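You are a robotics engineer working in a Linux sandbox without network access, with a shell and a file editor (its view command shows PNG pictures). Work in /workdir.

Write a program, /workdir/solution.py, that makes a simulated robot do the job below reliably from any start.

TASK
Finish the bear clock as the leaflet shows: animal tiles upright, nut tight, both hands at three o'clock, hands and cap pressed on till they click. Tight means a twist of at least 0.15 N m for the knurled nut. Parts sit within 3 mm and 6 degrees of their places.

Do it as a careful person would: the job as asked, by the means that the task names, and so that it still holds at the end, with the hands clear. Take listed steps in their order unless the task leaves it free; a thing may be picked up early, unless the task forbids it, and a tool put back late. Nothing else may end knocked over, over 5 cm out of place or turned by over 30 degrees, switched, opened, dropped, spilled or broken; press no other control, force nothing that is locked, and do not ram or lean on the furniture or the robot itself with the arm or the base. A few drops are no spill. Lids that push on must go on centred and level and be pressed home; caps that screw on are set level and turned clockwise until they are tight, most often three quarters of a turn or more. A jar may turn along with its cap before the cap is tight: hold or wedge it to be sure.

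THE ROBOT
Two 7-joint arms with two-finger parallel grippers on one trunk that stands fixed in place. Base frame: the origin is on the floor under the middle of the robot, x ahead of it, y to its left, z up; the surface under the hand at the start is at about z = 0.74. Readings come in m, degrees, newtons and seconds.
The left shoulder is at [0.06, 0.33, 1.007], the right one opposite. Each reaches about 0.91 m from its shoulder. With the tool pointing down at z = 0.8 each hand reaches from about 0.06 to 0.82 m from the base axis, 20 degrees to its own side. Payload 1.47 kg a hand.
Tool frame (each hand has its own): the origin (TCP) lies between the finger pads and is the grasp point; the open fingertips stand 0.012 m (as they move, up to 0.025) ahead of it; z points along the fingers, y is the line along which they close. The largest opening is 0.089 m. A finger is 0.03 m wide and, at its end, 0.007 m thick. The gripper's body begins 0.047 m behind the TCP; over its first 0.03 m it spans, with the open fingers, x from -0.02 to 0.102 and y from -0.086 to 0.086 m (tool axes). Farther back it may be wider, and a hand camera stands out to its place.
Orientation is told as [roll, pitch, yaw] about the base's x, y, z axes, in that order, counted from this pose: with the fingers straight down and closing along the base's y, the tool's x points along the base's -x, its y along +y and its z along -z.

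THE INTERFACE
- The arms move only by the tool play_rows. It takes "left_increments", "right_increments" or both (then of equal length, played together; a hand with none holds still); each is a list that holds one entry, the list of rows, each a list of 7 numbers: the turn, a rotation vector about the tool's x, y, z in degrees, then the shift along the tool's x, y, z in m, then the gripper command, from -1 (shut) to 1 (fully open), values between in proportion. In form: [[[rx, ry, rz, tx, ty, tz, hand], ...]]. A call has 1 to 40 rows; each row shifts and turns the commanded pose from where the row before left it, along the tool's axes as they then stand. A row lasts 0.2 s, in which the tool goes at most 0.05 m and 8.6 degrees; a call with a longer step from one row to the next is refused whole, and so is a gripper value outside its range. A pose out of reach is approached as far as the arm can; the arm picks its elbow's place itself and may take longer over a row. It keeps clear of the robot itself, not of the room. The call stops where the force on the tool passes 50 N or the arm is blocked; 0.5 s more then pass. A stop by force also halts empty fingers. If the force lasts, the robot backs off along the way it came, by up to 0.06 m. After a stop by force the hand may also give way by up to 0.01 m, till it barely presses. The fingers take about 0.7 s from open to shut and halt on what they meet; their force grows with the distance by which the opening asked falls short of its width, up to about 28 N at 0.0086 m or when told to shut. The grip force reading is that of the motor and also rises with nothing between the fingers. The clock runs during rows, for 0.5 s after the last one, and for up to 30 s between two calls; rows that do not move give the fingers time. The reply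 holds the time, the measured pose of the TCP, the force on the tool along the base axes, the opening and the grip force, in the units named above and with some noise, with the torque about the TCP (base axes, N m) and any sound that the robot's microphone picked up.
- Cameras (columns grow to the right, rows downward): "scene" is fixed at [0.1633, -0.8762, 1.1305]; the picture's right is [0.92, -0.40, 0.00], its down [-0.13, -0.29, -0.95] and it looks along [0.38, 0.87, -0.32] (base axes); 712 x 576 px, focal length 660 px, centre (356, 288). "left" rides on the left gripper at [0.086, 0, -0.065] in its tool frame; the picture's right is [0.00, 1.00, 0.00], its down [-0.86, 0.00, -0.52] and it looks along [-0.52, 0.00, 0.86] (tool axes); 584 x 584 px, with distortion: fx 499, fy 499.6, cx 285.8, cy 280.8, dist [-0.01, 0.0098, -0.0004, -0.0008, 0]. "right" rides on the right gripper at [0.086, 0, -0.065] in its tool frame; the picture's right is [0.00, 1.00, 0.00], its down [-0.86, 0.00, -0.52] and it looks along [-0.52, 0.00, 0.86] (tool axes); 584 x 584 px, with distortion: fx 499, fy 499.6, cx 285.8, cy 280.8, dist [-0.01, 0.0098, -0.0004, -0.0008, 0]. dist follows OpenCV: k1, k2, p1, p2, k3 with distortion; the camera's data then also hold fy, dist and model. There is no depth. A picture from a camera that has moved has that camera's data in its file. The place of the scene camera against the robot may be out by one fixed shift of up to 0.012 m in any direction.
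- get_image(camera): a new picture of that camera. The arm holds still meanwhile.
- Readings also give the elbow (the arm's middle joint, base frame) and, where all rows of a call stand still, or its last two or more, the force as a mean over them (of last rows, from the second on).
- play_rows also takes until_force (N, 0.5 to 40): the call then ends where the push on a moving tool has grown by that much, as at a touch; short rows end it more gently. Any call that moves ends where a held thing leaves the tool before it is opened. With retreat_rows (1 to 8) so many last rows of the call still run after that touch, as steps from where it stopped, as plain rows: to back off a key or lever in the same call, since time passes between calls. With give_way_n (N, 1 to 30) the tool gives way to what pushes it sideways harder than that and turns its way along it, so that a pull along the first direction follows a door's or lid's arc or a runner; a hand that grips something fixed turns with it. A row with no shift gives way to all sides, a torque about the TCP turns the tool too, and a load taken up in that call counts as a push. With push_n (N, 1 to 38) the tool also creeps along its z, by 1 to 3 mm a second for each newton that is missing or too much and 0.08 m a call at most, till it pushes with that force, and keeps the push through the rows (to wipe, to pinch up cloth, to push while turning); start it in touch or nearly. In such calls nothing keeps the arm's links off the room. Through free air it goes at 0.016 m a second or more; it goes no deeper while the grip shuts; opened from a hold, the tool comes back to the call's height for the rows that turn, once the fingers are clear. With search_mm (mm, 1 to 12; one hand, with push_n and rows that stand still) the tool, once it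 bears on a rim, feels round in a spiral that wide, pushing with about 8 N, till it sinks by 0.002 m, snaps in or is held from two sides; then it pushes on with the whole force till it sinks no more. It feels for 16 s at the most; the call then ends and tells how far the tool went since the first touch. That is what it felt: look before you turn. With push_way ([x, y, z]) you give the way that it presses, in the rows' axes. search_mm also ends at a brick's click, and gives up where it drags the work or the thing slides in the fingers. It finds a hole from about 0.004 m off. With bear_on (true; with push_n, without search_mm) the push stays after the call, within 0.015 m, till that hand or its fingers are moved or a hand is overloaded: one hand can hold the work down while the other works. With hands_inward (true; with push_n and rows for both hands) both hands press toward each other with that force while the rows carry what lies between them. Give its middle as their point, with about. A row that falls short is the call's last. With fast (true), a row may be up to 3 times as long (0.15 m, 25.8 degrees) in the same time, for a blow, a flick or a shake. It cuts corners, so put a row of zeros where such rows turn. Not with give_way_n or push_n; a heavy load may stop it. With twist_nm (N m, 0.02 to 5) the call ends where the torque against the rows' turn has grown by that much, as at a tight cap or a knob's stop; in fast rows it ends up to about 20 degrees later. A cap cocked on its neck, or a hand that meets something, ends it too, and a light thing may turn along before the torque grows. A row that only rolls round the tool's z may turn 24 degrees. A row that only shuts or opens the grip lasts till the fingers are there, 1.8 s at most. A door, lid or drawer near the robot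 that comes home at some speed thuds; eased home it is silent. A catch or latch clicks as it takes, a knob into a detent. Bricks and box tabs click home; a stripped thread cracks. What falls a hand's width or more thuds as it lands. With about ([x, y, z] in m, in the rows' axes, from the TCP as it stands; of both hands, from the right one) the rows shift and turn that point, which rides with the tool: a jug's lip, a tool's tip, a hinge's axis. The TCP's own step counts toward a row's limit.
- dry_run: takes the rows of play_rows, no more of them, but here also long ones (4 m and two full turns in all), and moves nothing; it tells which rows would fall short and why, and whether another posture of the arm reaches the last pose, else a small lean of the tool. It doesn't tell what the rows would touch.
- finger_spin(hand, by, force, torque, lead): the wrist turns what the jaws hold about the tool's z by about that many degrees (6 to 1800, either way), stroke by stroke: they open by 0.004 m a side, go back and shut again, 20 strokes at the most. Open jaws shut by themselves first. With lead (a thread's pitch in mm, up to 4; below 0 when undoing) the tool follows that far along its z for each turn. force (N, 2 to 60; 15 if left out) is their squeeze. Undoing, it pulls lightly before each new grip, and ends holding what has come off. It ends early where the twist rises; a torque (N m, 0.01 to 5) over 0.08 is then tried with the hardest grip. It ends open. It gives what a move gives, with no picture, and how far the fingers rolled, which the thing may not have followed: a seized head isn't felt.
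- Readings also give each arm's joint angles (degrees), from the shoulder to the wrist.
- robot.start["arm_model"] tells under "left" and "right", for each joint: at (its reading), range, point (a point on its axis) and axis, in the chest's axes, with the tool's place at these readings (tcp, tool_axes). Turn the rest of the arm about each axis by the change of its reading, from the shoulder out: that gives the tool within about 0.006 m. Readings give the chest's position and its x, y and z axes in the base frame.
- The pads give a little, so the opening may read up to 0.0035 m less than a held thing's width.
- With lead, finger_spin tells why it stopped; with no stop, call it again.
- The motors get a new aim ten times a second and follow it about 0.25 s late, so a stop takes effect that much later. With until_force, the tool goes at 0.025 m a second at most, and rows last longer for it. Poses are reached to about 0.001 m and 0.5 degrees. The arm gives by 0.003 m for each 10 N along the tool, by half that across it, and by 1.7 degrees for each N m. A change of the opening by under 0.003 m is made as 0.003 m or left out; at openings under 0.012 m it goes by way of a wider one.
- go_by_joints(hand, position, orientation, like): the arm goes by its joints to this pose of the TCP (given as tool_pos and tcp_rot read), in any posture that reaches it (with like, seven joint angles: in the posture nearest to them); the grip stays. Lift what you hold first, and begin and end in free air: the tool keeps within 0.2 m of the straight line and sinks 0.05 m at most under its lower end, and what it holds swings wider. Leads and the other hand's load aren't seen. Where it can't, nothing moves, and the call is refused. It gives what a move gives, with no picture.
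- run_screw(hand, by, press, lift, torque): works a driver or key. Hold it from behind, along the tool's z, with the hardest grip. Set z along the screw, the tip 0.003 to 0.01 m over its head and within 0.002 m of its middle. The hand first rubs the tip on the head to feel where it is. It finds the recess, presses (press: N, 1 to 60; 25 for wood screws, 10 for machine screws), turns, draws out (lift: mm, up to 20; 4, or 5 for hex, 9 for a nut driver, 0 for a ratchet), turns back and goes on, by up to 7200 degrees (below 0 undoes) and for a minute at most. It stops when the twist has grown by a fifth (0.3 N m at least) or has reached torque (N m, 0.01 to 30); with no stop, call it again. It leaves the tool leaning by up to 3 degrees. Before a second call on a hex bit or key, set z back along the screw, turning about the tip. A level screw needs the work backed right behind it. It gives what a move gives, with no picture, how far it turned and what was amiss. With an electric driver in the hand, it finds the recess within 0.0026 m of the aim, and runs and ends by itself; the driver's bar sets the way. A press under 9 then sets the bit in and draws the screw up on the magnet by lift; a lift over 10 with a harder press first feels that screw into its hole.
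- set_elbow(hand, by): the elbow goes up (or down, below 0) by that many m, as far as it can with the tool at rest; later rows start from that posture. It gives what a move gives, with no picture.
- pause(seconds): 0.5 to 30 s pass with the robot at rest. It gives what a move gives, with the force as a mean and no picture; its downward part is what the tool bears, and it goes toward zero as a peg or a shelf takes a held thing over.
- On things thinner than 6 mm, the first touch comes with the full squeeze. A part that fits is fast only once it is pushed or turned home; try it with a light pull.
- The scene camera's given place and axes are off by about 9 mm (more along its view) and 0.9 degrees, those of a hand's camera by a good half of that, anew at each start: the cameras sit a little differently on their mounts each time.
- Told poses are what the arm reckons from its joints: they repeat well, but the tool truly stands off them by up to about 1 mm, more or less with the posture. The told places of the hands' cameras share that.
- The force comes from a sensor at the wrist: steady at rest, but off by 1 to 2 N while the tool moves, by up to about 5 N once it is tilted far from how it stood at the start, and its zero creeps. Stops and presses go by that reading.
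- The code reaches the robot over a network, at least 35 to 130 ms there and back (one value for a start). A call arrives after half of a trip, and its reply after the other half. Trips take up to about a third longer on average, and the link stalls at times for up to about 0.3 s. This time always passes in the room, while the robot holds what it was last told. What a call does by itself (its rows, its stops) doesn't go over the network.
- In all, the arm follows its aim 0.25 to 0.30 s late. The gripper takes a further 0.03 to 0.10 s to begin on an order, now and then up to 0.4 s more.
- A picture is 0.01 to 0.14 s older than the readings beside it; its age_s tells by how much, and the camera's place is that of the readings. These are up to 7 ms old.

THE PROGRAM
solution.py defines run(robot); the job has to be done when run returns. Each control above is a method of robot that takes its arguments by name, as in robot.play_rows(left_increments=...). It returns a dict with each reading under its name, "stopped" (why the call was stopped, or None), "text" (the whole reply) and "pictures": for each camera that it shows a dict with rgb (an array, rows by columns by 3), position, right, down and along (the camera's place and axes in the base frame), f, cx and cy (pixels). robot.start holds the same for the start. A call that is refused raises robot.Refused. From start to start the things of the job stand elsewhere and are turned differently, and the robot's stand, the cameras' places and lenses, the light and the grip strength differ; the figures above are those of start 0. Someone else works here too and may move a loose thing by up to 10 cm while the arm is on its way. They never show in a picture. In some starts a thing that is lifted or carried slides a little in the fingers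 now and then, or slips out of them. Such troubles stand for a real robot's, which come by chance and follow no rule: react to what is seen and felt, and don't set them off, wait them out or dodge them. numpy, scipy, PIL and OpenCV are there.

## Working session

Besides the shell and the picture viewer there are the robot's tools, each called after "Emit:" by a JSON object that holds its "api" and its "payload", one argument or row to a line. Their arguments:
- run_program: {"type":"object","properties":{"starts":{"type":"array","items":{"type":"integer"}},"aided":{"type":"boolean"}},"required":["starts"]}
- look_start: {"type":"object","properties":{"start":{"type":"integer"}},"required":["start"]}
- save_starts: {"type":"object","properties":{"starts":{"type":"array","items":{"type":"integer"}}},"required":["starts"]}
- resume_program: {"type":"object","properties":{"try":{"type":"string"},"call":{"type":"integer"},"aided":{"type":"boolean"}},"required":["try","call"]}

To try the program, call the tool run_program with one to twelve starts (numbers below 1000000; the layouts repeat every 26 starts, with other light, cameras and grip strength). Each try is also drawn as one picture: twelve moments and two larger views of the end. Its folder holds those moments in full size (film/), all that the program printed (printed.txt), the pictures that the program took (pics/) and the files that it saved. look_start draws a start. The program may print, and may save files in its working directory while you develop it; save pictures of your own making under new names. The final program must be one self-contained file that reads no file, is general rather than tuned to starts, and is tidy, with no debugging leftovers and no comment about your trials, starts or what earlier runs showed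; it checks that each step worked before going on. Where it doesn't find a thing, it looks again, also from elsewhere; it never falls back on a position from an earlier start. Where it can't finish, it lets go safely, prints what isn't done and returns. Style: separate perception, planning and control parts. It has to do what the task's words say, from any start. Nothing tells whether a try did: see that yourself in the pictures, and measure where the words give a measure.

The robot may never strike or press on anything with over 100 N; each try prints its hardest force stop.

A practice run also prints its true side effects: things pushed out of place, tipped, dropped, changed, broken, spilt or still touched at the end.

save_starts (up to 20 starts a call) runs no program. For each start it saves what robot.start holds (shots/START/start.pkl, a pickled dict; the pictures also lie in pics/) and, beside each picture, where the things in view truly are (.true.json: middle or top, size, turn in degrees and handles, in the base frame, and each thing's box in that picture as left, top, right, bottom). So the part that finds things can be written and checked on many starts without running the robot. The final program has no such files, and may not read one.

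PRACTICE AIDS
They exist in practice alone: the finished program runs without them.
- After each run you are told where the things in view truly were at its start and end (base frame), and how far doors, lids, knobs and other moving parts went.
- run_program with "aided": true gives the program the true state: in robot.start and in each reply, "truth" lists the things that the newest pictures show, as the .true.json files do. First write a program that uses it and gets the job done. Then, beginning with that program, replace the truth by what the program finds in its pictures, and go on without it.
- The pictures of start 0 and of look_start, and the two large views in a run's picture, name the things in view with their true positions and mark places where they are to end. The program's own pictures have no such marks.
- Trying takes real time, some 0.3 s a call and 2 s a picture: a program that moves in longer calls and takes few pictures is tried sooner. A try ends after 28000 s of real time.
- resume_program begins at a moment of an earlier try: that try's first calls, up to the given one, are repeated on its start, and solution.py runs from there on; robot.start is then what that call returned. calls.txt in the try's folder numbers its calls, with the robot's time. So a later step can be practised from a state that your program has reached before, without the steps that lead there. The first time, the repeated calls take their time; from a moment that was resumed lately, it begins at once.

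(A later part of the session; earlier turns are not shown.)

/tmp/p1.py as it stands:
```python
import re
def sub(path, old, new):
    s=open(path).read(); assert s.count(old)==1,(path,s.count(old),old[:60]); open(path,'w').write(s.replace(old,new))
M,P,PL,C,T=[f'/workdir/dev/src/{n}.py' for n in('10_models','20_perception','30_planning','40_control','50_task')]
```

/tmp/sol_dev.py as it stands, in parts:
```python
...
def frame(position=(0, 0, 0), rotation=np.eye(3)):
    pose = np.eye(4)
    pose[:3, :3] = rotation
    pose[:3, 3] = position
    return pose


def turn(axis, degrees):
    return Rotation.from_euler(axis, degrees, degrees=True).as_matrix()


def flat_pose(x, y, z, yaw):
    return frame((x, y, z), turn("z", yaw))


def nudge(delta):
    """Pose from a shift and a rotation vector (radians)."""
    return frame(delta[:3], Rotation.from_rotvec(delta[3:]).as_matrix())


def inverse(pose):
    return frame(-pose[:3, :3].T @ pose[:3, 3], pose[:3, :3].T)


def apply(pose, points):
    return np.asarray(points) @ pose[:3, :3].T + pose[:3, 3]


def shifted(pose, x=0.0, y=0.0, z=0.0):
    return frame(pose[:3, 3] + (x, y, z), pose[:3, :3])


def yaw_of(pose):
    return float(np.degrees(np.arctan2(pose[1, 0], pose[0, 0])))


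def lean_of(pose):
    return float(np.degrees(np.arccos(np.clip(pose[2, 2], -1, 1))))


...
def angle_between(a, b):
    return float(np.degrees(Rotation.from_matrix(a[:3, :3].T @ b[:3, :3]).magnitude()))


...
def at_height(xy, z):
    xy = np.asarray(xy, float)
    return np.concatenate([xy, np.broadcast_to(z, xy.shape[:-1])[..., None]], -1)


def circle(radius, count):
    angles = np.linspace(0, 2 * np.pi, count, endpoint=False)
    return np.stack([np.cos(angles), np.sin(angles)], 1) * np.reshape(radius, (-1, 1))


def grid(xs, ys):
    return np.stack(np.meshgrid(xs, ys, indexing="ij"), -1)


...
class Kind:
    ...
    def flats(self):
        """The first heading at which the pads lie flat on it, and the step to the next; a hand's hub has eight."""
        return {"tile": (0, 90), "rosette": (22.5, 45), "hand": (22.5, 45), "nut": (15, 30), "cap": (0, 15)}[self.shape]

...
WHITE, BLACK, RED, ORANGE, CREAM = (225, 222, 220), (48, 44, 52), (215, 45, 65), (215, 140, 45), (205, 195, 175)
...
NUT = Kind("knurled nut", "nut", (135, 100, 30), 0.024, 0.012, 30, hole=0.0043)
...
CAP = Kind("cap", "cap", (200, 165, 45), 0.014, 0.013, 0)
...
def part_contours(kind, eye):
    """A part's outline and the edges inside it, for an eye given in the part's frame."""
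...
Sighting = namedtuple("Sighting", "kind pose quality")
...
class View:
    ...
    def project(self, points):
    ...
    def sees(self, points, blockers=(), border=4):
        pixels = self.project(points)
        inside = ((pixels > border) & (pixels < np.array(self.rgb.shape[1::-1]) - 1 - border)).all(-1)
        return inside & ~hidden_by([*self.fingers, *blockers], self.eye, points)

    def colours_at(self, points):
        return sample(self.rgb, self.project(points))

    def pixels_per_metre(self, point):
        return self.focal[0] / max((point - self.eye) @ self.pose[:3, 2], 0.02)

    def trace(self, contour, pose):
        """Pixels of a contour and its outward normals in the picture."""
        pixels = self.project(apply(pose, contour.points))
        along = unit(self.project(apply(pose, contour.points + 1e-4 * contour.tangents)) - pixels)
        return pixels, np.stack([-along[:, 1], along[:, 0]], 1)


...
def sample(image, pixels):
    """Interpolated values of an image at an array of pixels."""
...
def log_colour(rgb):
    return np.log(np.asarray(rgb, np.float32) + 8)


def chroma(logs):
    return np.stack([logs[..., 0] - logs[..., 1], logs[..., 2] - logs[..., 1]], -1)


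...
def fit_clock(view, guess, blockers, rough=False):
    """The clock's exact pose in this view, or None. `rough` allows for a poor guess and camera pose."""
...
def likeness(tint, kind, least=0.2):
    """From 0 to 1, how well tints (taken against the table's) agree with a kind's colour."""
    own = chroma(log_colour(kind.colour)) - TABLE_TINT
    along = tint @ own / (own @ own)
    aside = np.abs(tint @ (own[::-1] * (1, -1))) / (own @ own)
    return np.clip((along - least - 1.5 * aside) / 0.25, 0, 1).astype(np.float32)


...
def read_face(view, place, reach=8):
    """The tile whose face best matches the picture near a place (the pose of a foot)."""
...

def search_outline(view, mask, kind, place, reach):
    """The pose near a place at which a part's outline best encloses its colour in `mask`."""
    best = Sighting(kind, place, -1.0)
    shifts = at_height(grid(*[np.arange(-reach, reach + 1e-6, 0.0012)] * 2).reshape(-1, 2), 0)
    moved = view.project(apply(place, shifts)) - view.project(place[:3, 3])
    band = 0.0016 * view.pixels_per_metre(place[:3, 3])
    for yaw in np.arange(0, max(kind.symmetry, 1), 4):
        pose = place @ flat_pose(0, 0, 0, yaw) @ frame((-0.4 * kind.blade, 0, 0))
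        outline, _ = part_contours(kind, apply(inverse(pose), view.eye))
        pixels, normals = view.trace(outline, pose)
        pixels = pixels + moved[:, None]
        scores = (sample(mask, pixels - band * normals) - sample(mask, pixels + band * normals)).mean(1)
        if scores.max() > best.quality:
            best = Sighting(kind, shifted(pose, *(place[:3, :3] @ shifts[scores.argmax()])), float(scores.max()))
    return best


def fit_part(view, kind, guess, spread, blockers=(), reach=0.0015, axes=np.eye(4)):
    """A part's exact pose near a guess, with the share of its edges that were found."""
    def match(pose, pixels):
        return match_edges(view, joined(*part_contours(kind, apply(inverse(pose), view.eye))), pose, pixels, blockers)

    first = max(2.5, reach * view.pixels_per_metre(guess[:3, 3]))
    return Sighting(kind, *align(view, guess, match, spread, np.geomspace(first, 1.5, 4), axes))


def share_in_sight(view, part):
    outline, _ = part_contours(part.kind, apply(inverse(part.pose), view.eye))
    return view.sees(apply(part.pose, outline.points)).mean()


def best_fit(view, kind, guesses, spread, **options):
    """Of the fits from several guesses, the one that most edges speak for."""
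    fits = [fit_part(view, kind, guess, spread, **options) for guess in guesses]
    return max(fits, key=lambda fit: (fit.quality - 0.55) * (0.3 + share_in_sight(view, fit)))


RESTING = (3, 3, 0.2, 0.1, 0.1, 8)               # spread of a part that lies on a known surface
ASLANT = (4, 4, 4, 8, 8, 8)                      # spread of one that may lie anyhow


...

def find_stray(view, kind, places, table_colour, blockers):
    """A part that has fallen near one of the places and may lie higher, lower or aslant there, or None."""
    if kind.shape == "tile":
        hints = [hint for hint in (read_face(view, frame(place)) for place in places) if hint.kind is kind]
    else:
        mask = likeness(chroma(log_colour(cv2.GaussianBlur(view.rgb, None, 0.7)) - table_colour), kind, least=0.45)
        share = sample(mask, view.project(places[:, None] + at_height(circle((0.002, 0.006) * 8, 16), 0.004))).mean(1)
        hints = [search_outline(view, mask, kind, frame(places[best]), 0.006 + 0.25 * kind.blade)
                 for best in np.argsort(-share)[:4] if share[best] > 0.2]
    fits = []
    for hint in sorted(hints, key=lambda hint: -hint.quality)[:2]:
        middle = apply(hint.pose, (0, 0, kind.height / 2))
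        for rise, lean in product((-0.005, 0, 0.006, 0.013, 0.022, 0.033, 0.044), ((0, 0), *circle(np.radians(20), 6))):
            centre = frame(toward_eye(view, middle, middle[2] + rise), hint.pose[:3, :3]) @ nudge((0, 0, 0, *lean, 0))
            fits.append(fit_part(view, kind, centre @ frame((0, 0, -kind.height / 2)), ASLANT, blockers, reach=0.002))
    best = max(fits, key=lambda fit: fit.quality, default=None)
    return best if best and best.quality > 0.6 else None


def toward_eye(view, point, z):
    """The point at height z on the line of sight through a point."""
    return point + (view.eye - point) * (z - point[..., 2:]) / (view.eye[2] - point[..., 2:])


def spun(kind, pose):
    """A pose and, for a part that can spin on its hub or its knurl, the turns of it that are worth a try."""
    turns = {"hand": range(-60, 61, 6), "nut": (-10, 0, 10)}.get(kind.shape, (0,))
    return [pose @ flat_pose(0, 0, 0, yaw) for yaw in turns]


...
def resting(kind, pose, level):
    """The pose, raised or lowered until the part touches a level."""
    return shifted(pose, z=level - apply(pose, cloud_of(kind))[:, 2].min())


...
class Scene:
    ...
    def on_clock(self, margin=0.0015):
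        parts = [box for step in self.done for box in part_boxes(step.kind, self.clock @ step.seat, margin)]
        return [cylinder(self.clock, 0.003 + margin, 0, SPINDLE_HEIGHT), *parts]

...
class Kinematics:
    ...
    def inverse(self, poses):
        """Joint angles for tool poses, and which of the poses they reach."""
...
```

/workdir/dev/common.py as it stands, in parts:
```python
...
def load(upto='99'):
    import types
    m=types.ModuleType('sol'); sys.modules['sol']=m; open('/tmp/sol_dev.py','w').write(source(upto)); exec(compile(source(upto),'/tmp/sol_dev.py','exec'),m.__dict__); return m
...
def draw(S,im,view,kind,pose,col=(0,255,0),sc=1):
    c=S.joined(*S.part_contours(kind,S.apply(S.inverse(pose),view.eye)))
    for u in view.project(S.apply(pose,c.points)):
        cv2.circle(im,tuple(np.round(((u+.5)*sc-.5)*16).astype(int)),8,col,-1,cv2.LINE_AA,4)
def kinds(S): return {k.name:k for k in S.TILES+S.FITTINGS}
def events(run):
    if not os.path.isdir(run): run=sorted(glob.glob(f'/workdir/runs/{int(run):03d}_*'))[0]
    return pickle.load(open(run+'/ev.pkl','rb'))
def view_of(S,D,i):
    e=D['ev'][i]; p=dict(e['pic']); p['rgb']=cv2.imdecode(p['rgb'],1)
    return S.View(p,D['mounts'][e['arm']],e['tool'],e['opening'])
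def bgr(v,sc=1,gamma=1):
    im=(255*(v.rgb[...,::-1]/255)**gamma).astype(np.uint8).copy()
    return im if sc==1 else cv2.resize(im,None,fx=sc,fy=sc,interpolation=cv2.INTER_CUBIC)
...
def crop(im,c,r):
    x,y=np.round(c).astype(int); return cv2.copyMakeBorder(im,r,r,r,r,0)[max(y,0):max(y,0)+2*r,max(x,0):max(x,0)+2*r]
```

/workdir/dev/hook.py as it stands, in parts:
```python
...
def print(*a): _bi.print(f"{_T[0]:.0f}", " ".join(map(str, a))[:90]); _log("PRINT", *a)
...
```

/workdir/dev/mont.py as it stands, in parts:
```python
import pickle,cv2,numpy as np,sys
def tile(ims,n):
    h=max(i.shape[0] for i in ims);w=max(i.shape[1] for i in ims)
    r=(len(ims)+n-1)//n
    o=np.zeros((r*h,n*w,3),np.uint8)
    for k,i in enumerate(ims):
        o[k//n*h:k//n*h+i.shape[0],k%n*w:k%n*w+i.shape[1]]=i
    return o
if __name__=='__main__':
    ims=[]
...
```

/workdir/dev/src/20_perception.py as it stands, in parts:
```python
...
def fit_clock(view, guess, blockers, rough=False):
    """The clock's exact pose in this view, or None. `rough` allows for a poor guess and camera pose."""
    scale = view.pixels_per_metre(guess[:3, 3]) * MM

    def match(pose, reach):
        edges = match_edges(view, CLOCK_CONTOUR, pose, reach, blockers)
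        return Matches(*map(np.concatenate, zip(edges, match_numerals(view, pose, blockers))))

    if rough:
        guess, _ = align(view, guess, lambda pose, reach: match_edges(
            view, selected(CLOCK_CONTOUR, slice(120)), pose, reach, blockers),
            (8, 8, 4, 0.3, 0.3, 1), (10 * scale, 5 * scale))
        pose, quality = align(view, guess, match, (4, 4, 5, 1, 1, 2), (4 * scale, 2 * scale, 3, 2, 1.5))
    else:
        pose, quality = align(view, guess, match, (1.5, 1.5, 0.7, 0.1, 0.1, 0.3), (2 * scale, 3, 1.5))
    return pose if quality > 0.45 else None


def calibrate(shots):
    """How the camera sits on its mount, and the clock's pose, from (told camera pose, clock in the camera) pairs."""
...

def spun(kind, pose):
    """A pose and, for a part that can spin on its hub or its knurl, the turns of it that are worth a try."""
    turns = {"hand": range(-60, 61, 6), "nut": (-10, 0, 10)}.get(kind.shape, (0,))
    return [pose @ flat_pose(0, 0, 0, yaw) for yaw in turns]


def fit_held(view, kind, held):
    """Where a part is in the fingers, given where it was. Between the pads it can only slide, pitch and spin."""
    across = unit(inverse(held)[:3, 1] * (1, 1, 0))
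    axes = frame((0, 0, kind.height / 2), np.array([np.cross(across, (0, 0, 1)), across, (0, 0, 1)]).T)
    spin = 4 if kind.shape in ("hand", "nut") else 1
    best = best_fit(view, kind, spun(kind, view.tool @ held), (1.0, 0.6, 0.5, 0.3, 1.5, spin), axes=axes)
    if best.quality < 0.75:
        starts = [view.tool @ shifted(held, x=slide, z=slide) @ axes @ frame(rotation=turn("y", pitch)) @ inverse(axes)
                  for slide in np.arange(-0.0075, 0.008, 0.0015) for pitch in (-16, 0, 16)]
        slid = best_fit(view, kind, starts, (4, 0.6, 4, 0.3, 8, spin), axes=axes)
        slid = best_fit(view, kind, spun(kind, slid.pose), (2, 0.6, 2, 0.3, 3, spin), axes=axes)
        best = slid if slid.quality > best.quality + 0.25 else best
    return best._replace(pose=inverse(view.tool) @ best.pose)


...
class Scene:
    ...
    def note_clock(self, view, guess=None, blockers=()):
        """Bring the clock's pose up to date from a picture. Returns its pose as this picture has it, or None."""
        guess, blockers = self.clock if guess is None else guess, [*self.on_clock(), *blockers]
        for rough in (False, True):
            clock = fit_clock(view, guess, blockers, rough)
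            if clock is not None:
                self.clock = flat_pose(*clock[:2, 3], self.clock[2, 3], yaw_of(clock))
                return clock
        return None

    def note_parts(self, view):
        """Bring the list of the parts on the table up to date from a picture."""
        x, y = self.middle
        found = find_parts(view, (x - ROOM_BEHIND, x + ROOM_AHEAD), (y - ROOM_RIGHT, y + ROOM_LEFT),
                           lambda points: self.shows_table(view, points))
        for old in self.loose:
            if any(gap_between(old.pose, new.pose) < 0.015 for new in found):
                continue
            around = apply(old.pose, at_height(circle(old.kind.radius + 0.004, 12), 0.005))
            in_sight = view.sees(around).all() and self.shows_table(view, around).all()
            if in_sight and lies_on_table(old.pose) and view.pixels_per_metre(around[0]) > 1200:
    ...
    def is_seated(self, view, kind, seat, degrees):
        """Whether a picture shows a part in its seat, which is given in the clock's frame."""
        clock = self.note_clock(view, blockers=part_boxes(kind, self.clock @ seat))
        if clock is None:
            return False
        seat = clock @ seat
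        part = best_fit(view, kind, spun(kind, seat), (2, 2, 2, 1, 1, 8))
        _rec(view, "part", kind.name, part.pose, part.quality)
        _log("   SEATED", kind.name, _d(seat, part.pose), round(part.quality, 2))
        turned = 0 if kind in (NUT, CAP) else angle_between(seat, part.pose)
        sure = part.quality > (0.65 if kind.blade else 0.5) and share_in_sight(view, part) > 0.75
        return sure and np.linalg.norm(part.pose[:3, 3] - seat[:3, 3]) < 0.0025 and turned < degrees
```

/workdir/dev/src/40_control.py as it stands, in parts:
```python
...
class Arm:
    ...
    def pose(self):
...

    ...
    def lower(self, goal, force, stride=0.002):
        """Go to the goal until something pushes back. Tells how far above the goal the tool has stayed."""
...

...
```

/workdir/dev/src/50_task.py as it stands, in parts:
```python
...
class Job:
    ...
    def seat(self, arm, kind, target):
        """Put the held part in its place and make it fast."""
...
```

```bash
cd /workdir; cp -r dev/src dev/src_bak3; cat > /tmp/e1.py <<'EOF'
exec(open('/tmp/p1.py').read())
sub(P,'''    return pose if quality > 0.45 else None


def calibrate''','''    return pose if quality > (0.45 if rough else 0.68) else None


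def calibrate''')
sub(P,'''        guess, blockers = self.clock if guess is None else guess, [*self.on_clock(), *blockers]
        for rough in (False, True):
            clock = fit_clock(view, guess, blockers, rough)
            if clock is not None:
                self.clock = flat_pose(*clock[:2, 3], self.clock[2, 3], yaw_of(clock))
                return clock
        return None
''','''        guess, blockers = self.clock if guess is None else guess, [*self.on_clock(), *blockers]

        def level(pose):
            return flat_pose(*pose[:2, 3], self.clock[2, 3], yaw_of(pose))

        def starts():
            yield from (shifted(guess, *offset) for offset in ((0, 0), *circle(0.0025, 6), *circle(0.005, 12)))
            rough = fit_clock(view, guess, blockers, rough=True)
            if rough is not None:
                yield level(rough)

        for start in starts():
            clock = fit_clock(view, start, blockers)
            if clock is not None:
                self.clock = level(clock)
                return clock
        return None
''')
sub(P,'''        turned = 0 if kind in (NUT, CAP) else angle_between(seat, part.pose)
        sure = part.quality > (0.65 if kind.blade else 0.5) and share_in_sight(view, part) > 0.75
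        return sure and np.linalg.norm(part.pose[:3, 3] - seat[:3, 3]) < 0.0025 and turned < degrees
''','''        off = inverse(seat) @ part.pose
        turned = 0 if kind in (NUT, CAP) else abs(yaw_of(off))
        sure = part.quality > (0.65 if kind.blade else 0.5) and share_in_sight(view, part) > 0.75
        return sure and np.linalg.norm(off[:3, 3]) < 0.0025 and turned < degrees and lean_of(off) < 5
''')
EOF
python /tmp/e1.py; grep -n "SEATED long\|SEATED short" runs/019_start*/log.txt | cut -c1-150
```

```text
runs/019_start39/log.txt:413: 634.3    SEATED short hand [ 0.09  0.35  1.08  0.13 -0.09 -0.1 ] 0.89
runs/019_start39/log.txt:424: 645.0    SEATED short hand [ 0.13  0.01  0.12  0.28 -0.05 -0.23] 0.83
runs/019_start39/log.txt:444: 668.0    SEATED long hand [-0.28  0.04  1.64  0.15  1.41 -0.09] 0.87
runs/019_start39/log.txt:453: 676.2    SEATED long hand [ 0.05 -0.02  0.32 -0.07  0.03  0.15] 0.93
runs/019_start40/log.txt:385: 556.1    SEATED short hand [-0.69  0.25 -0.01 -0.15 -0.13 -0.38] 0.88
runs/019_start40/log.txt:397: 568.1    SEATED short hand [-0.94  0.01 -1.03 -0.08 -0.02 -0.03] 0.85
runs/019_start40/log.txt:417: 587.3    SEATED long hand [-0.15 -0.13  1.62 -0.04  2.    0.45] 0.9
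runs/019_start40/log.txt:426: 595.1    SEATED long hand [-0.03 -0.07  0.12  0.06 -0.22  0.63] 0.83
runs/019_start41/log.txt:372: 528.6    SEATED short hand [-0.42 -0.05  0.6  -0.1  -0.2   0.08] 0.88
runs/019_start41/log.txt:383: 539.5    SEATED short hand [-0.52  0.   -0.48 -0.06  0.05  0.09] 0.84
runs/019_start41/log.txt:403: 563.2    SEATED long hand [-0.38 -0.05  1.21  0.14  1.33 -0.38] 0.86
runs/019_start41/log.txt:413: 572.8    SEATED long hand [ 0.02 -0.03  0.19 -0.16 -0.1  -0.37] 0.93
runs/019_start42/log.txt:353: 497.3    SEATED short hand [-1.07  0.31  0.2   0.07  0.08 -0.31] 0.9
runs/019_start42/log.txt:364: 507.8    SEATED short hand [-0.82  0.01 -0.94  0.03  0.06 -0.4 ] 0.81
runs/019_start42/log.txt:384: 534.5    SEATED long hand [-0.5   0.68  0.55 -0.28  1.04 -1.04] 0.81
runs/019_start42/log.txt:393: 542.3    SEATED long hand [ 0.2  -0.05  0.34  0.5  -0.73  1.35] 0.76
runs/019_start44/log.txt:416: 566.5    SEATED short hand [-1.17 -0.1   0.16  0.12  0.1   0.2 ] 0.91
runs/019_start44/log.txt:426: 575.7    SEATED short hand [-0.77  0.   -0.98  0.23  0.13  0.08] 0.81
runs/019_start44/log.txt:446: 596.7    SEATED long hand [-0.58 -0.42  0.8  -0.17  1.34  6.66] 0.79
runs/019_start44/log.txt:451: 599.7    SEATED long hand [-0.86 -0.56 -2.06  0.04  1.32  6.07] 0.85
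runs/019_start44/log.txt:455: 602.5    SEATED long hand [ 0.57 -0.35  0.02  0.27  0.75  6.97] 0.79
runs/019_start44/log.txt:480: 622.0    SEATED long hand [-0.71 -0.06  0.76 -0.22  1.58  2.55] 0.86
runs/019_start44/log.txt:485: 625.0    SEATED long hand [-0.5  -0.46 -1.01 -0.    1.21  3.27] 0.86
runs/019_start44/log.txt:489: 627.8    SEATED long hand [ 0.59 -0.37  0.11  0.29  0.69  3.98] 0.77
runs/019_start44/log.txt:514: 647.3    SEATED long hand [-0.69 -0.06  0.76 -0.18  1.94  0.78] 0.85
runs/019_start44/log.txt:524: 657.0    SEATED long hand [-0.31 -0.04 -0.28  0.05 -0.1   0.62] 0.87
runs/019_start45/log.txt:456: 675.0    SEATED short hand [-0.36  0.38  0.63 -0.17 -0.    0.29] 0.9
runs/019_start45/log.txt:467: 686.4    SEATED short hand [-0.53  0.06 -0.48 -0.17 -0.1   0.29] 0.9
runs/019_start45/log.txt:487: 710.4    SEATED long hand [-0.21 -0.01  1.57  0.    1.49  0.22] 0.86
runs/019_start45/log.txt:497: 720.7    SEATED long hand [ 0.1  -0.06  0.33 -0.11  0.03 -0.87] 0.88
runs/019_start46/log.txt:434: 610.0    SEATED short hand [-1.31  0.09  0.1  -0.05  0.12  0.11] 0.91
runs/019_start46/log.txt:444: 619.9    SEATED short hand [-0.92  0.12 -1.1  -0.2  -0.07 -0.15] 0.83
runs/019_start46/log.txt:463: 638.8    SEATED long hand [-0.47  0.06  1.06 -0.06  2.2   1.35] 0.89
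runs/019_start46/log.txt:468: 641.8    SEATED long hand [-0.66 -0.4  -1.12  0.08  1.47  2.14] 0.91
runs/019_start46/log.txt:472: 644.6    SEATED long hand [ 0.63 -0.43  0.29  0.41  0.78  3.21] 0.78
runs/019_start46/log.txt:497: 663.5    SEATED long hand [-0.42  0.03  1.26 -0.36  1.51  3.8 ] 0.83
runs/019_start46/log.txt:502: 666.7    SEATED long hand [-0.87 -0.35 -1.63  0.18  1.16  4.61] 0.85
runs/019_start46/log.txt:506: 669.4    SEATED long hand [ 0.63 -0.4   0.23  0.07  0.7   5.97] 0.79
runs/019_start46/log.txt:531: 688.8    SEATED long hand [-0.44 -0.    1.21 -0.84  1.58  6.5 ] 0.8
runs/019_start46/log.txt:536: 691.9    SEATED long hand [-0.79 -0.34 -1.47 -0.08  1.23  7.29] 0.89
runs/019_start46/log.txt:540: 694.6    SEATED long hand [ 0.59 -0.45  0.08  0.13  0.79  8.68] 0.79
runs/019_start46/log.txt:565: 714.0    SEATED long hand [-0.45  0.01  1.1  -0.66  1.51  4.44] 0.83
runs/019_start46/log.txt:570: 717.0    SEATED long hand [-0.87 -0.35 -1.51  0.13  1.27  5.17] 0.87
runs/019_start46/log.txt:574: 719.8    SEATED long hand [ 0.6  -0.34  0.32  0.06  0.72  6.52] 0.8
runs/019_start46/log.txt:599: 738.6    SEATED long hand [-0.45  0.01  1.08 -0.06  1.69 -2.19] 0.84
runs/019_start46/log.txt:604: 741.5    SEATED long hand [-0.87 -0.45 -1.7   0.27  1.34 -1.55] 0.87
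runs/019_start46/log.txt:614: 751.2    SEATED long hand [-0.28 -0.01 -0.27 -0.2   0.05 -1.95] 0.83
runs/019_start47/log.txt:350: 485.9    SEATED short hand [-0.92 -0.26  0.64 -0.04  0.23  0.22] 0.93
runs/019_start47/log.txt:361: 496.3    SEATED short hand [-0.61  0.01 -0.56 -0.08  0.12  0.13] 0.88
runs/019_start47/log.txt:381: 523.0    SEATED long hand [-0.35  0.56  0.98 -0.04  0.97 -1.99] 0.79
runs/019_start47/log.txt:390: 531.0    SEATED long hand [ 0.35 -0.19  0.68  0.38 -0.53 -1.59] 0.77
runs/019_start48/log.txt:372: 549.0    SEATED short hand [-1.13  0.18  0.44 -0.02  0.23  0.26] 0.92
runs/019_start48/log.txt:383: 560.0    SEATED short hand [-0.69  0.02 -0.64  0.01  0.01  0.24] 0.87
runs/019_start48/log.txt:405: 586.8    SEATED long hand [-0.57  0.02  1.14 -0.27  1.48  0.19] 0.83
runs/019_start48/log.txt:414: 595.4    SEATED long hand [-0.07 -0.06  0.14 -0.51  0.08  2.4 ] 0.87
runs/019_start49/log.txt:480: 607.8    SEATED short hand [-0.36  0.3   0.78 -0.09 -0.02  0.31] 0.93
runs/019_start49/log.txt:491: 618.1    SEATED short hand [-0.56  0.02 -0.48  0.07  0.06  0.26] 0.88
runs/019_start49/log.txt:511: 641.7    SEATED long hand [-0.34 -0.1   1.52 -0.17  1.81 -0.22] 0.85
runs/019_start49/log.txt:520: 649.5    SEATED long hand [ 0.05 -0.1   0.31 -0.16  0.01  1.97] 0.86
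runs/019_start50/log.txt:387: 565.0    SEATED short hand [-0.45  0.31  0.36 -0.06 -0.08  0.12] 0.92
runs/019_start50/log.txt:398: 575.0    SEATED short hand [-0.67 -0.01 -0.75 -0.13  0.13  0.17] 0.84
runs/019_start50/log.txt:418: 595.1    SEATED long hand [-0.75 -0.06  0.66  0.04  1.12  1.55] 0.85
runs/019_start50/log.txt:427: 602.8    SEATED long hand [-0.22 -0.03 -0.21 -0.17  0.08  2.22] 0.85
```

```bash
cd /workdir; cat > /tmp/e2.py <<'EOF'
exec(open('/tmp/p1.py').read())
sub(P,'''def spun(kind, pose):
    """A pose and, for a part that can spin on its hub or its knurl, the turns of it that are worth a try."""
    turns = {"hand": range(-60, 61, 6), "nut": (-10, 0, 10)}.get(kind.shape, (0,))
    return [pose @ flat_pose(0, 0, 0, yaw) for yaw in turns]


''','')
sub(P,'''    spin = 4 if kind.shape in ("hand", "nut") else 1
    best = best_fit(view, kind, spun(kind, view.tool @ held), (1.0, 0.6, 0.5, 0.3, 1.5, spin), axes=axes)
''','''    spin = {"nut": 4, "hand": 2}.get(kind.shape, 1)
    best = fit_part(view, kind, view.tool @ held, (1.0, 0.6, 0.5, 0.3, 1.5, spin), axes=axes)
''')
sub(P,'''        slid = best_fit(view, kind, spun(kind, slid.pose), (2, 0.6, 2, 0.3, 3, spin), axes=axes)
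''','''        slid = fit_part(view, kind, slid.pose, (2, 0.6, 2, 0.3, 3, spin), axes=axes)
''')
sub(P,'''        part = best_fit(view, kind, spun(kind, seat), (2, 2, 2, 1, 1, 8))
''','''        turns = {"hand": range(-60, 61, 6), "nut": (-10, 0, 10)}.get(kind.shape, (0,))
        part = best_fit(view, kind, [seat @ flat_pose(0, 0, 0, yaw) for yaw in turns], (2, 2, 2, 1, 1, 8))
''')
EOF
python /tmp/e2.py; grep -n -A12 "TIPPED" runs/020_start3/log.txt | grep "TIPPED\|picture" | cut -c1-120; grep -n -A12 "TIPPED" runs/020_start14/log.txt | grep "TIPPED\|picture" | cut -c1-120
```

```text
74:  84.4 TIPPED knurled nut [ 0.44 -0.04  0.75] [-0.69 -0.69  0.21] 1.8707682710814342
77-  90.3 #53 picture 18 left pose-aim [-0.43  0.46  0.07  0.11 -0.1  -0.03]
79-  93.2 #55 picture 19 left pose-aim [ 0.13 -0.07  0.43  0.01  0.1  -0.03]
81-  97.8 #57 picture 20 left pose-aim [-0.19 -0.18 -0.69 -0.02 -0.1   0.06]
84- 105.2 #60 picture 21 left pose-aim [ 0.36  0.05 -0.05  0.02  0.1  -0.28]
97: 121.5 TIPPED cap [0.37 0.02 0.75] [-0.49 -0.85  0.21] 2.503191875197598
100- 127.3 #72 picture 24 left pose-aim [-0.84 -0.22 -0.24  0.24 -0.   -0.15]
102- 130.2 #74 picture 25 left pose-aim [-0.17 -0.41 -0.17 -0.01 -0.2   0.05]
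104- 135.2 #76 picture 26 left pose-aim [ 0.56 -0.33 -0.28  0.16  0.1  -0.24]
108- 142.2 #80 picture 27 right pose-aim [-0.29  0.06  0.38 -0.06 -0.1  -0.19]
124: 157.6 TIPPED cow tile [0.45 0.12 0.75] [-0.94  0.25  0.21] 1.078217007972134
127- 163.2 #94 picture 30 right pose-aim [ 0.12 -0.45 -0.21 -0.14 -0.    0.16]
129- 166.0 #96 picture 31 right pose-aim [-0.17  0.09 -0.5   0.18 -0.2   0.07]
131- 170.6 #98 picture 32 right pose-aim [-0.02 -0.31 -0.15  0.03 -0.   -0.13]
134- 174.1 #101 picture 33 right pose-aim [ 0.51 -0.17  0.15 -0.25  0.11  0.19]
77:  94.9 TIPPED knurled nut [0.44 0.   0.75] [-0.49 -0.85  0.21] 2.1177321242674165
80- 100.5 #56 picture 18 left pose-aim [-0.28  0.26  0.01  0.09 -0.2   0.04]
82- 103.3 #58 picture 19 left pose-aim [-0.5   0.25  0.16  0.26 -0.2   0.14]
84- 108.1 #60 picture 20 left pose-aim [ 0.14  0.26  0.23 -0.19  0.   -0.06]
89- 115.8 #64 picture 21 right pose-aim [ 0.04 -0.55 -0.14 -0.15  0.2  -0.15]
```

```bash
cd /workdir; cat > dev/t29.py <<'EOF'
from common import *
S=load('30'); K=kinds(S)
ims=[]
for run,idx,p in (('020_start3',(18,19,20),(0.433,-0.046,0.752)),('020_start3',(24,25,26),(0.37,0.02,0.747)),('020_start3',(30,31,32),(0.439,0.119,0.754)),('019_start43',(18,19,20),(0.558,0.252,0.752))):
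    D=events('runs/'+run)
    for i in idx:
        v=view_of(S,D,i); c=v.project(np.array(p))
        ims.append(cv2.resize(crop(bgr(v),c,60),None,fx=2.5,fy=2.5,interpolation=cv2.INTER_CUBIC))
cv2.imwrite('out/a.png',tile(ims,3))
EOF
python dev/t29.py
```

```text
(no output)
```

View /workdir/out/a.png

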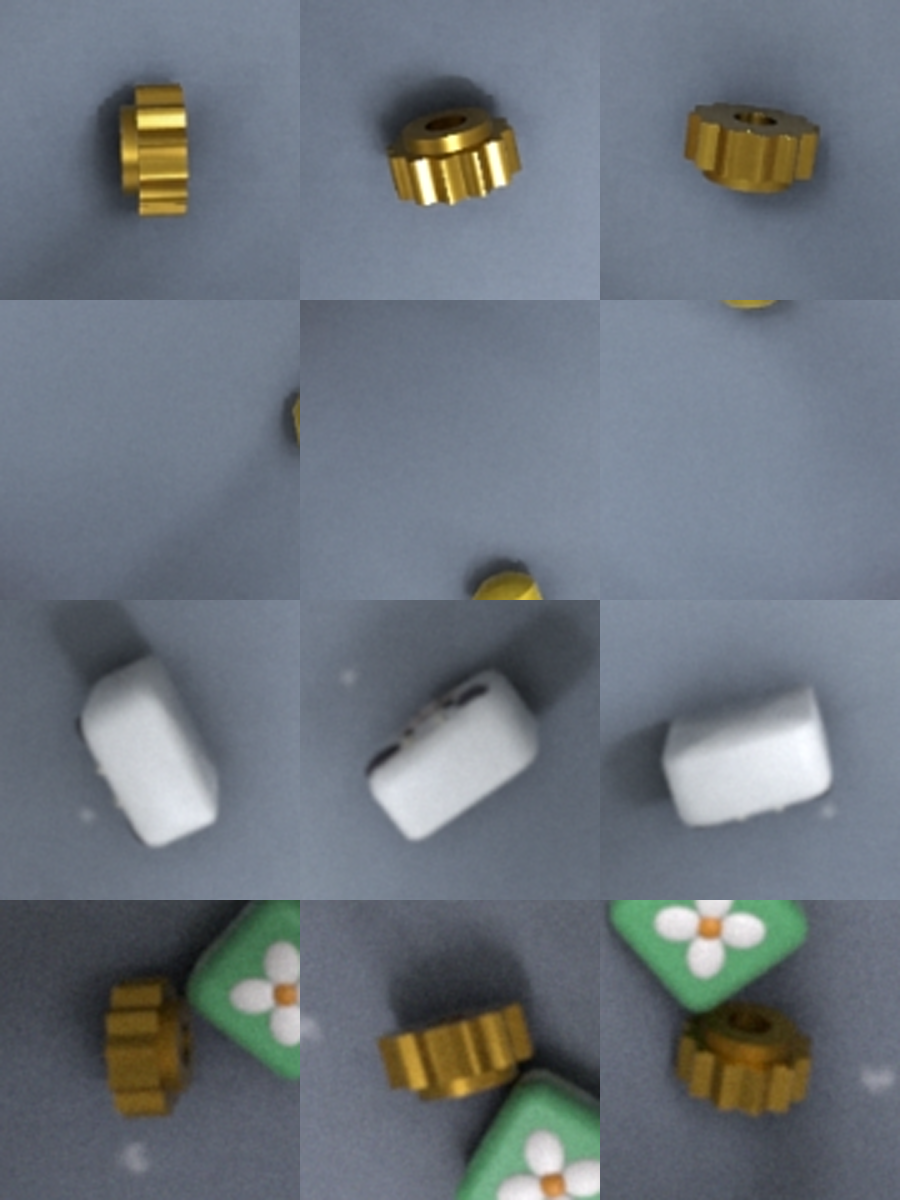

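```bash
cd /workdir; cat > /tmp/e3.py <<'EOF'
exec(open('/tmp/p1.py').read())
s=open(P).read()
a=s.index('def search_outline'); b=s.index('def fit_part')
s=s[:a]+'''def search_outline(view, mask, kind, place, reach, lie=None):
    """The pose near a place at which a part's outline best encloses its colour in `mask`.

    The part stands on its foot, unless `lie` gives another pose on the place.
    """
    period, lie = (max(kind.symmetry, 1), frame((-0.4 * kind.blade, 0, 0))) if lie is None else (180, lie)
    best = Sighting(kind, place, -1.0)
    shifts = at_height(grid(*[np.arange(-reach, reach + 1e-6, 0.0012)] * 2).reshape(-1, 2), 0)
    moved = view.project(apply(place, shifts)) - view.project(place[:3, 3])
    band = 0.0016 * view.pixels_per_metre(place[:3, 3])
    for yaw in np.arange(0, period, 4):
        pose = place @ flat_pose(0, 0, 0, yaw) @ lie
        outline, _ = part_contours(kind, apply(inverse(pose), view.eye))
        pixels, normals = view.trace(outline, pose)
        pixels = pixels + moved[:, None]
        scores = (sample(mask, pixels - band * normals) - sample(mask, pixels + band * normals)).mean(1)
        if scores.max() > best.quality:
            best = Sighting(kind, shifted(pose, *(place[:3, :3] @ shifts[scores.argmax()])), float(scores.max()))
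    return best


'''+s[b:]
a=s.index('def find_stray'); b=s.index('def toward_eye')
s=s[:a]+'''def colour_mask(view, kind, table_colour):
    """From 0 to 1, how much each pixel has a kind's colour."""
    logs = log_colour(cv2.GaussianBlur(view.rgb, None, 0.7)) - table_colour
    if kind.colour == WHITE:
        return np.clip((logs.mean(-1) - 0.1) / 0.2, 0, 1) * (np.linalg.norm(chroma(logs), axis=-1) < 0.25)
    return likeness(chroma(logs), kind, least=0.45)


def likely_places(view, mask, kind, places):
    """The few places at which the mask has a patch about as large as the part."""
    inner, outer = (sample(mask, view.project(places[:, None] + at_height(circle(radii * 8, 16), kind.height / 2))).mean(1)
                    for radii in ((0.002, 0.006), (kind.radius + 0.008, kind.radius + 0.012)))
    return [frame(places[best]) for best in np.argsort(outer - inner)[:4] if inner[best] - outer[best] > 0.15]


def find_aslant(view, kind, mask, places):
    """Fits of a part that is more or less upright near one of the places, and may lie higher or lower."""
    if kind.shape == "tile":
        hints = [hint for hint in (read_face(view, frame(place)) for place in places) if hint.kind is kind]
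    else:
        hints = [search_outline(view, mask, kind, place, 0.006 + 0.25 * kind.blade)
                 for place in likely_places(view, mask, kind, places)]
    fits = []
    for hint in sorted(hints, key=lambda hint: -hint.quality)[:2]:
        middle = middle_of(hint)
        for rise, lean in product((-0.005, 0, 0.006, 0.013, 0.022, 0.033, 0.044), ((0, 0), *circle(np.radians(20), 6))):
            centre = frame(toward_eye(view, middle, middle[2] + rise), hint.pose[:3, :3]) @ nudge((0, 0, 0, *lean, 0))
            fits.append(fit_part(view, kind, centre @ frame((0, 0, -kind.height / 2)), ASLANT, reach=0.002))
    return fits


def find_fallen(view, kind, mask, places):
    """Fits of a part that lies on its side or on its face near one of the places."""
    fits = []
    for pitch in {"tile": (90, 180), "nut": (90, 180), "cap": (90,)}.get(kind.shape, ()):
        tipped = frame(rotation=turn("y", pitch)) @ flat_pose(0, 0, -kind.height / 2, kind.flats[0])
        hints = [search_outline(view, mask, kind, place, 0.009, resting(kind, tipped, 0))
                 for place in likely_places(view, mask, kind, places)]
        hint = max(hints, key=lambda hint: hint.quality, default=None)
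        if hint is None or hint.quality < 0.35:
            continue
        middle = frame(middle_of(hint))
        for yaw, roll in product((0, 180), np.arange(0, kind.symmetry or 1, kind.flats[1])):
            guess = middle @ flat_pose(0, 0, 0, yaw) @ inverse(middle) @ hint.pose @ flat_pose(0, 0, 0, roll)
            fits.append(fit_part(view, kind, guess, TIPPED, reach=0.002, axes=inverse(guess) @ middle))
    return fits


def middle_of(part):
    return apply(part.pose, (0, 0, part.kind.height / 2))


'''+s[b:]
s=s.replace('''ASLANT = (4, 4, 4, 8, 8, 8)                      # spread of one that may lie anyhow
''','''TIPPED = (3, 3, 0.5, 2, 2, 8)                    # of one that has fallen over there
THREADED = (0.7, 0.7, 3, 3, 3, 5)                # of one with the spindle in its hole
ASLANT = (4, 4, 4, 8, 8, 8)                      # of one that may lie anyhow
''')
open(P,'w').write(s)
EOF
python /tmp/e3.py
cat > dev/t30.py <<'EOF'
from common import *
S=load('30'); K=kinds(S)
ims=[]
cases=(('020_start3','knurled nut',(17,18,19,20),(0.433,-0.046,0.752)),('020_start3','cap',(23,24,25,26),(0.37,0.02,0.747)),('020_start3','cow tile',(29,30,31,32),(0.439,0.119,0.754)),('019_start43','knurled nut',(18,19,20,21),(0.558,0.252,0.752)),('020_start14','knurled nut',(17,18,19,20),(0.432,-0.005,0.752)))
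for run,name,idx,p in cases:
    D=events('runs/'+run); kind=K[name]
    for i in idx:
        v=view_of(S,D,i); t=time.time()
        places=S.at_height((np.array(p[:2])+S.grid(*[np.arange(-.043,.043,.01)]*2)).reshape(-1,2),S.TABLE_Z)
        places=places[v.sees(places+(0,0,.01),border=25)]
        tc=np.median(S.log_colour(v.colours_at(places)),0)
        mask=S.colour_mask(v,kind,tc)
        f=sorted(S.find_fallen(v,kind,mask,places),key=lambda s:-s.quality); t1=time.time()-t
        u=sorted(S.find_aslant(v,kind,mask,places),key=lambda s:-s.quality)
        print(run,name,i,f'{t1:.1f}s {time.time()-t-t1:.1f}s',[(round(s.quality,2),round(S.lean_of(s.pose)),round(np.degrees(np.arctan2(s.pose[1,2],s.pose[0,2])))) for s in f[:6]],f and S.middle_of(f[0])*1e3,'| up',[(round(s.quality,2),round(S.lean_of(s.pose))) for s in u[:1]])
        sc=2; im=bgr(v,sc)
        if f: draw(S,im,v,kind,f[0].pose,sc=sc)
        c=v.project(S.middle_of(f[0]) if f else np.array(p))*sc
        ims.append(crop(im,c,120))
cv2.imwrite('out/a.png',tile(ims,4))
EOF
OMP_NUM_THREADS=1 python dev/t30.py
```

```text
020_start3 knurled nut 17 0.5s 0.6s [(0.47, 83, 50), (0.34, 92, -133), (0.27, 179, 51), (0.25, 179, 49)] [431.4  -47.25 752.43] | up [(0.32, 24)]
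020_start3 knurled nut 18 0.5s 0.6s [(0.97, 90, -132), (0.59, 90, 47), (0.33, 179, 92), (0.33, 180, 72)] [433.46 -46.54 752.61] | up [(0.46, 27)]
020_start3 knurled nut 19 0.4s 0.6s [(0.41, 90, 65), (0.36, 89, -115), (0.32, 179, 135), (0.31, 179, 162)] [432.87 -48.75 752.46] | up [(0.56, 17)]
020_start3 knurled nut 20 0.5s 0.6s [(0.58, 83, 45), (0.37, 92, -140), (0.31, 179, -134), (0.3, 179, -134)] [431.62 -47.99 752.39] | up [(0.4, 26)]
020_start3 cap 23 0.1s 0.4s [(0.88, 90, 57), (0.37, 90, -122)] [349.01  -8.34 747.18] | up [(0.69, 19)]
020_start3 cap 24 0.1s 0.4s [(0.86, 90, 58), (0.67, 89, -122)] [349.24  -8.62 746.91] | up [(0.86, 23)]
020_start3 cap 25 0.1s 0.4s [(1.0, 90, 59), (0.58, 90, -121)] [349.11  -8.86 746.9 ] | up [(0.94, 26)]
020_start3 cap 26 0.1s 0.4s [(0.75, 88, 56), (0.55, 91, -122)] [349.43  -9.02 746.89] | up [(0.83, 12)]
020_start3 cow tile 29 0.3s 0.8s [(0.75, 85, -15), (0.75, 85, -15), (0.72, 85, -15), (0.72, 85, -15), (0.71, 91, 165), (0.71, 91, 165)] [439.42 119.69 754.26] | up [(0.14, 28)]
020_start3 cow tile 30 0.3s 0.9s [(0.91, 91, 166), (0.9, 91, 166), (0.9, 91, 166), (0.9, 91, 166), (0.71, 90, -14), (0.69, 90, -14)] [439.84 119.12 754.59] | up [(0.12, 16)]
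020_start3 cow tile 31 0.3s 1.0s [(0.3, 90, 164), (0.3, 90, -14), (0.3, 90, -13), (0.3, 90, -13), (0.29, 90, -16), (0.27, 90, 164)] [442.3  115.71 754.48] | up [(0.16, 17)]
020_start3 cow tile 32 0.3s 1.0s [(0.44, 180, 126), (0.44, 180, 126), (0.43, 180, -101), (0.43, 180, -101), (0.42, 180, -95), (0.42, 180, -95)] [441.23 119.05 748.  ] | up [(0.1, 4)]
019_start43 knurled nut 18 0.5s 0.6s [(0.39, 92, -117), (0.39, 87, 65), (0.29, 179, 156), (0.29, 179, 137)] [560.09 253.17 752.49] | up [(0.43, 20)]
019_start43 knurled nut 19 0.5s 0.6s [(0.72, 95, 80), (0.4, 87, -99), (0.36, 177, -138), (0.35, 177, -139)] [558.85 250.21 752.41] | up [(0.45, 18)]
019_start43 knurled nut 20 0.5s 0.6s [(0.79, 90, 78), (0.44, 94, -105), (0.29, 178, -23), (0.29, 179, -28)] [559.13 251.21 752.41] | up [(0.45, 10)]
019_start43 knurled nut 21 0.5s 0.6s [(0.45, 85, 64), (0.35, 90, -121), (0.3, 178, 16), (0.27, 179, 14)] [558.87 254.11 752.44] | up [(0.51, 20)]
020_start14 knurled nut 17 0.5s 0.6s [(0.45, 86, 61), (0.27, 91, -109), (0.24, 177, 38), (0.24, 177, 40)] [429.9   -6.84 752.44] | up [(0.32, 25)]
020_start14 knurled nut 18 0.5s 0.6s [(0.91, 90, -120), (0.5, 90, 60), (0.31, 178, -17), (0.29, 178, -30)] [432.52  -4.74 752.57] | up [(0.45, 18)]
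020_start14 knurled nut 19 0.4s 0.6s [(0.48, 96, 59), (0.32, 89, -117), (0.24, 178, -47), (0.23, 178, -56)] [429.11  -8.32 752.47] | up [(0.56, 21)]
020_start14 knurled nut 20 0.5s 0.6s [(0.4, 92, -135), (0.36, 89, 50), (0.32, 180, -116), (0.32, 180, -173)] [430.17  -5.58 752.46] | up [(0.43, 31)]
```

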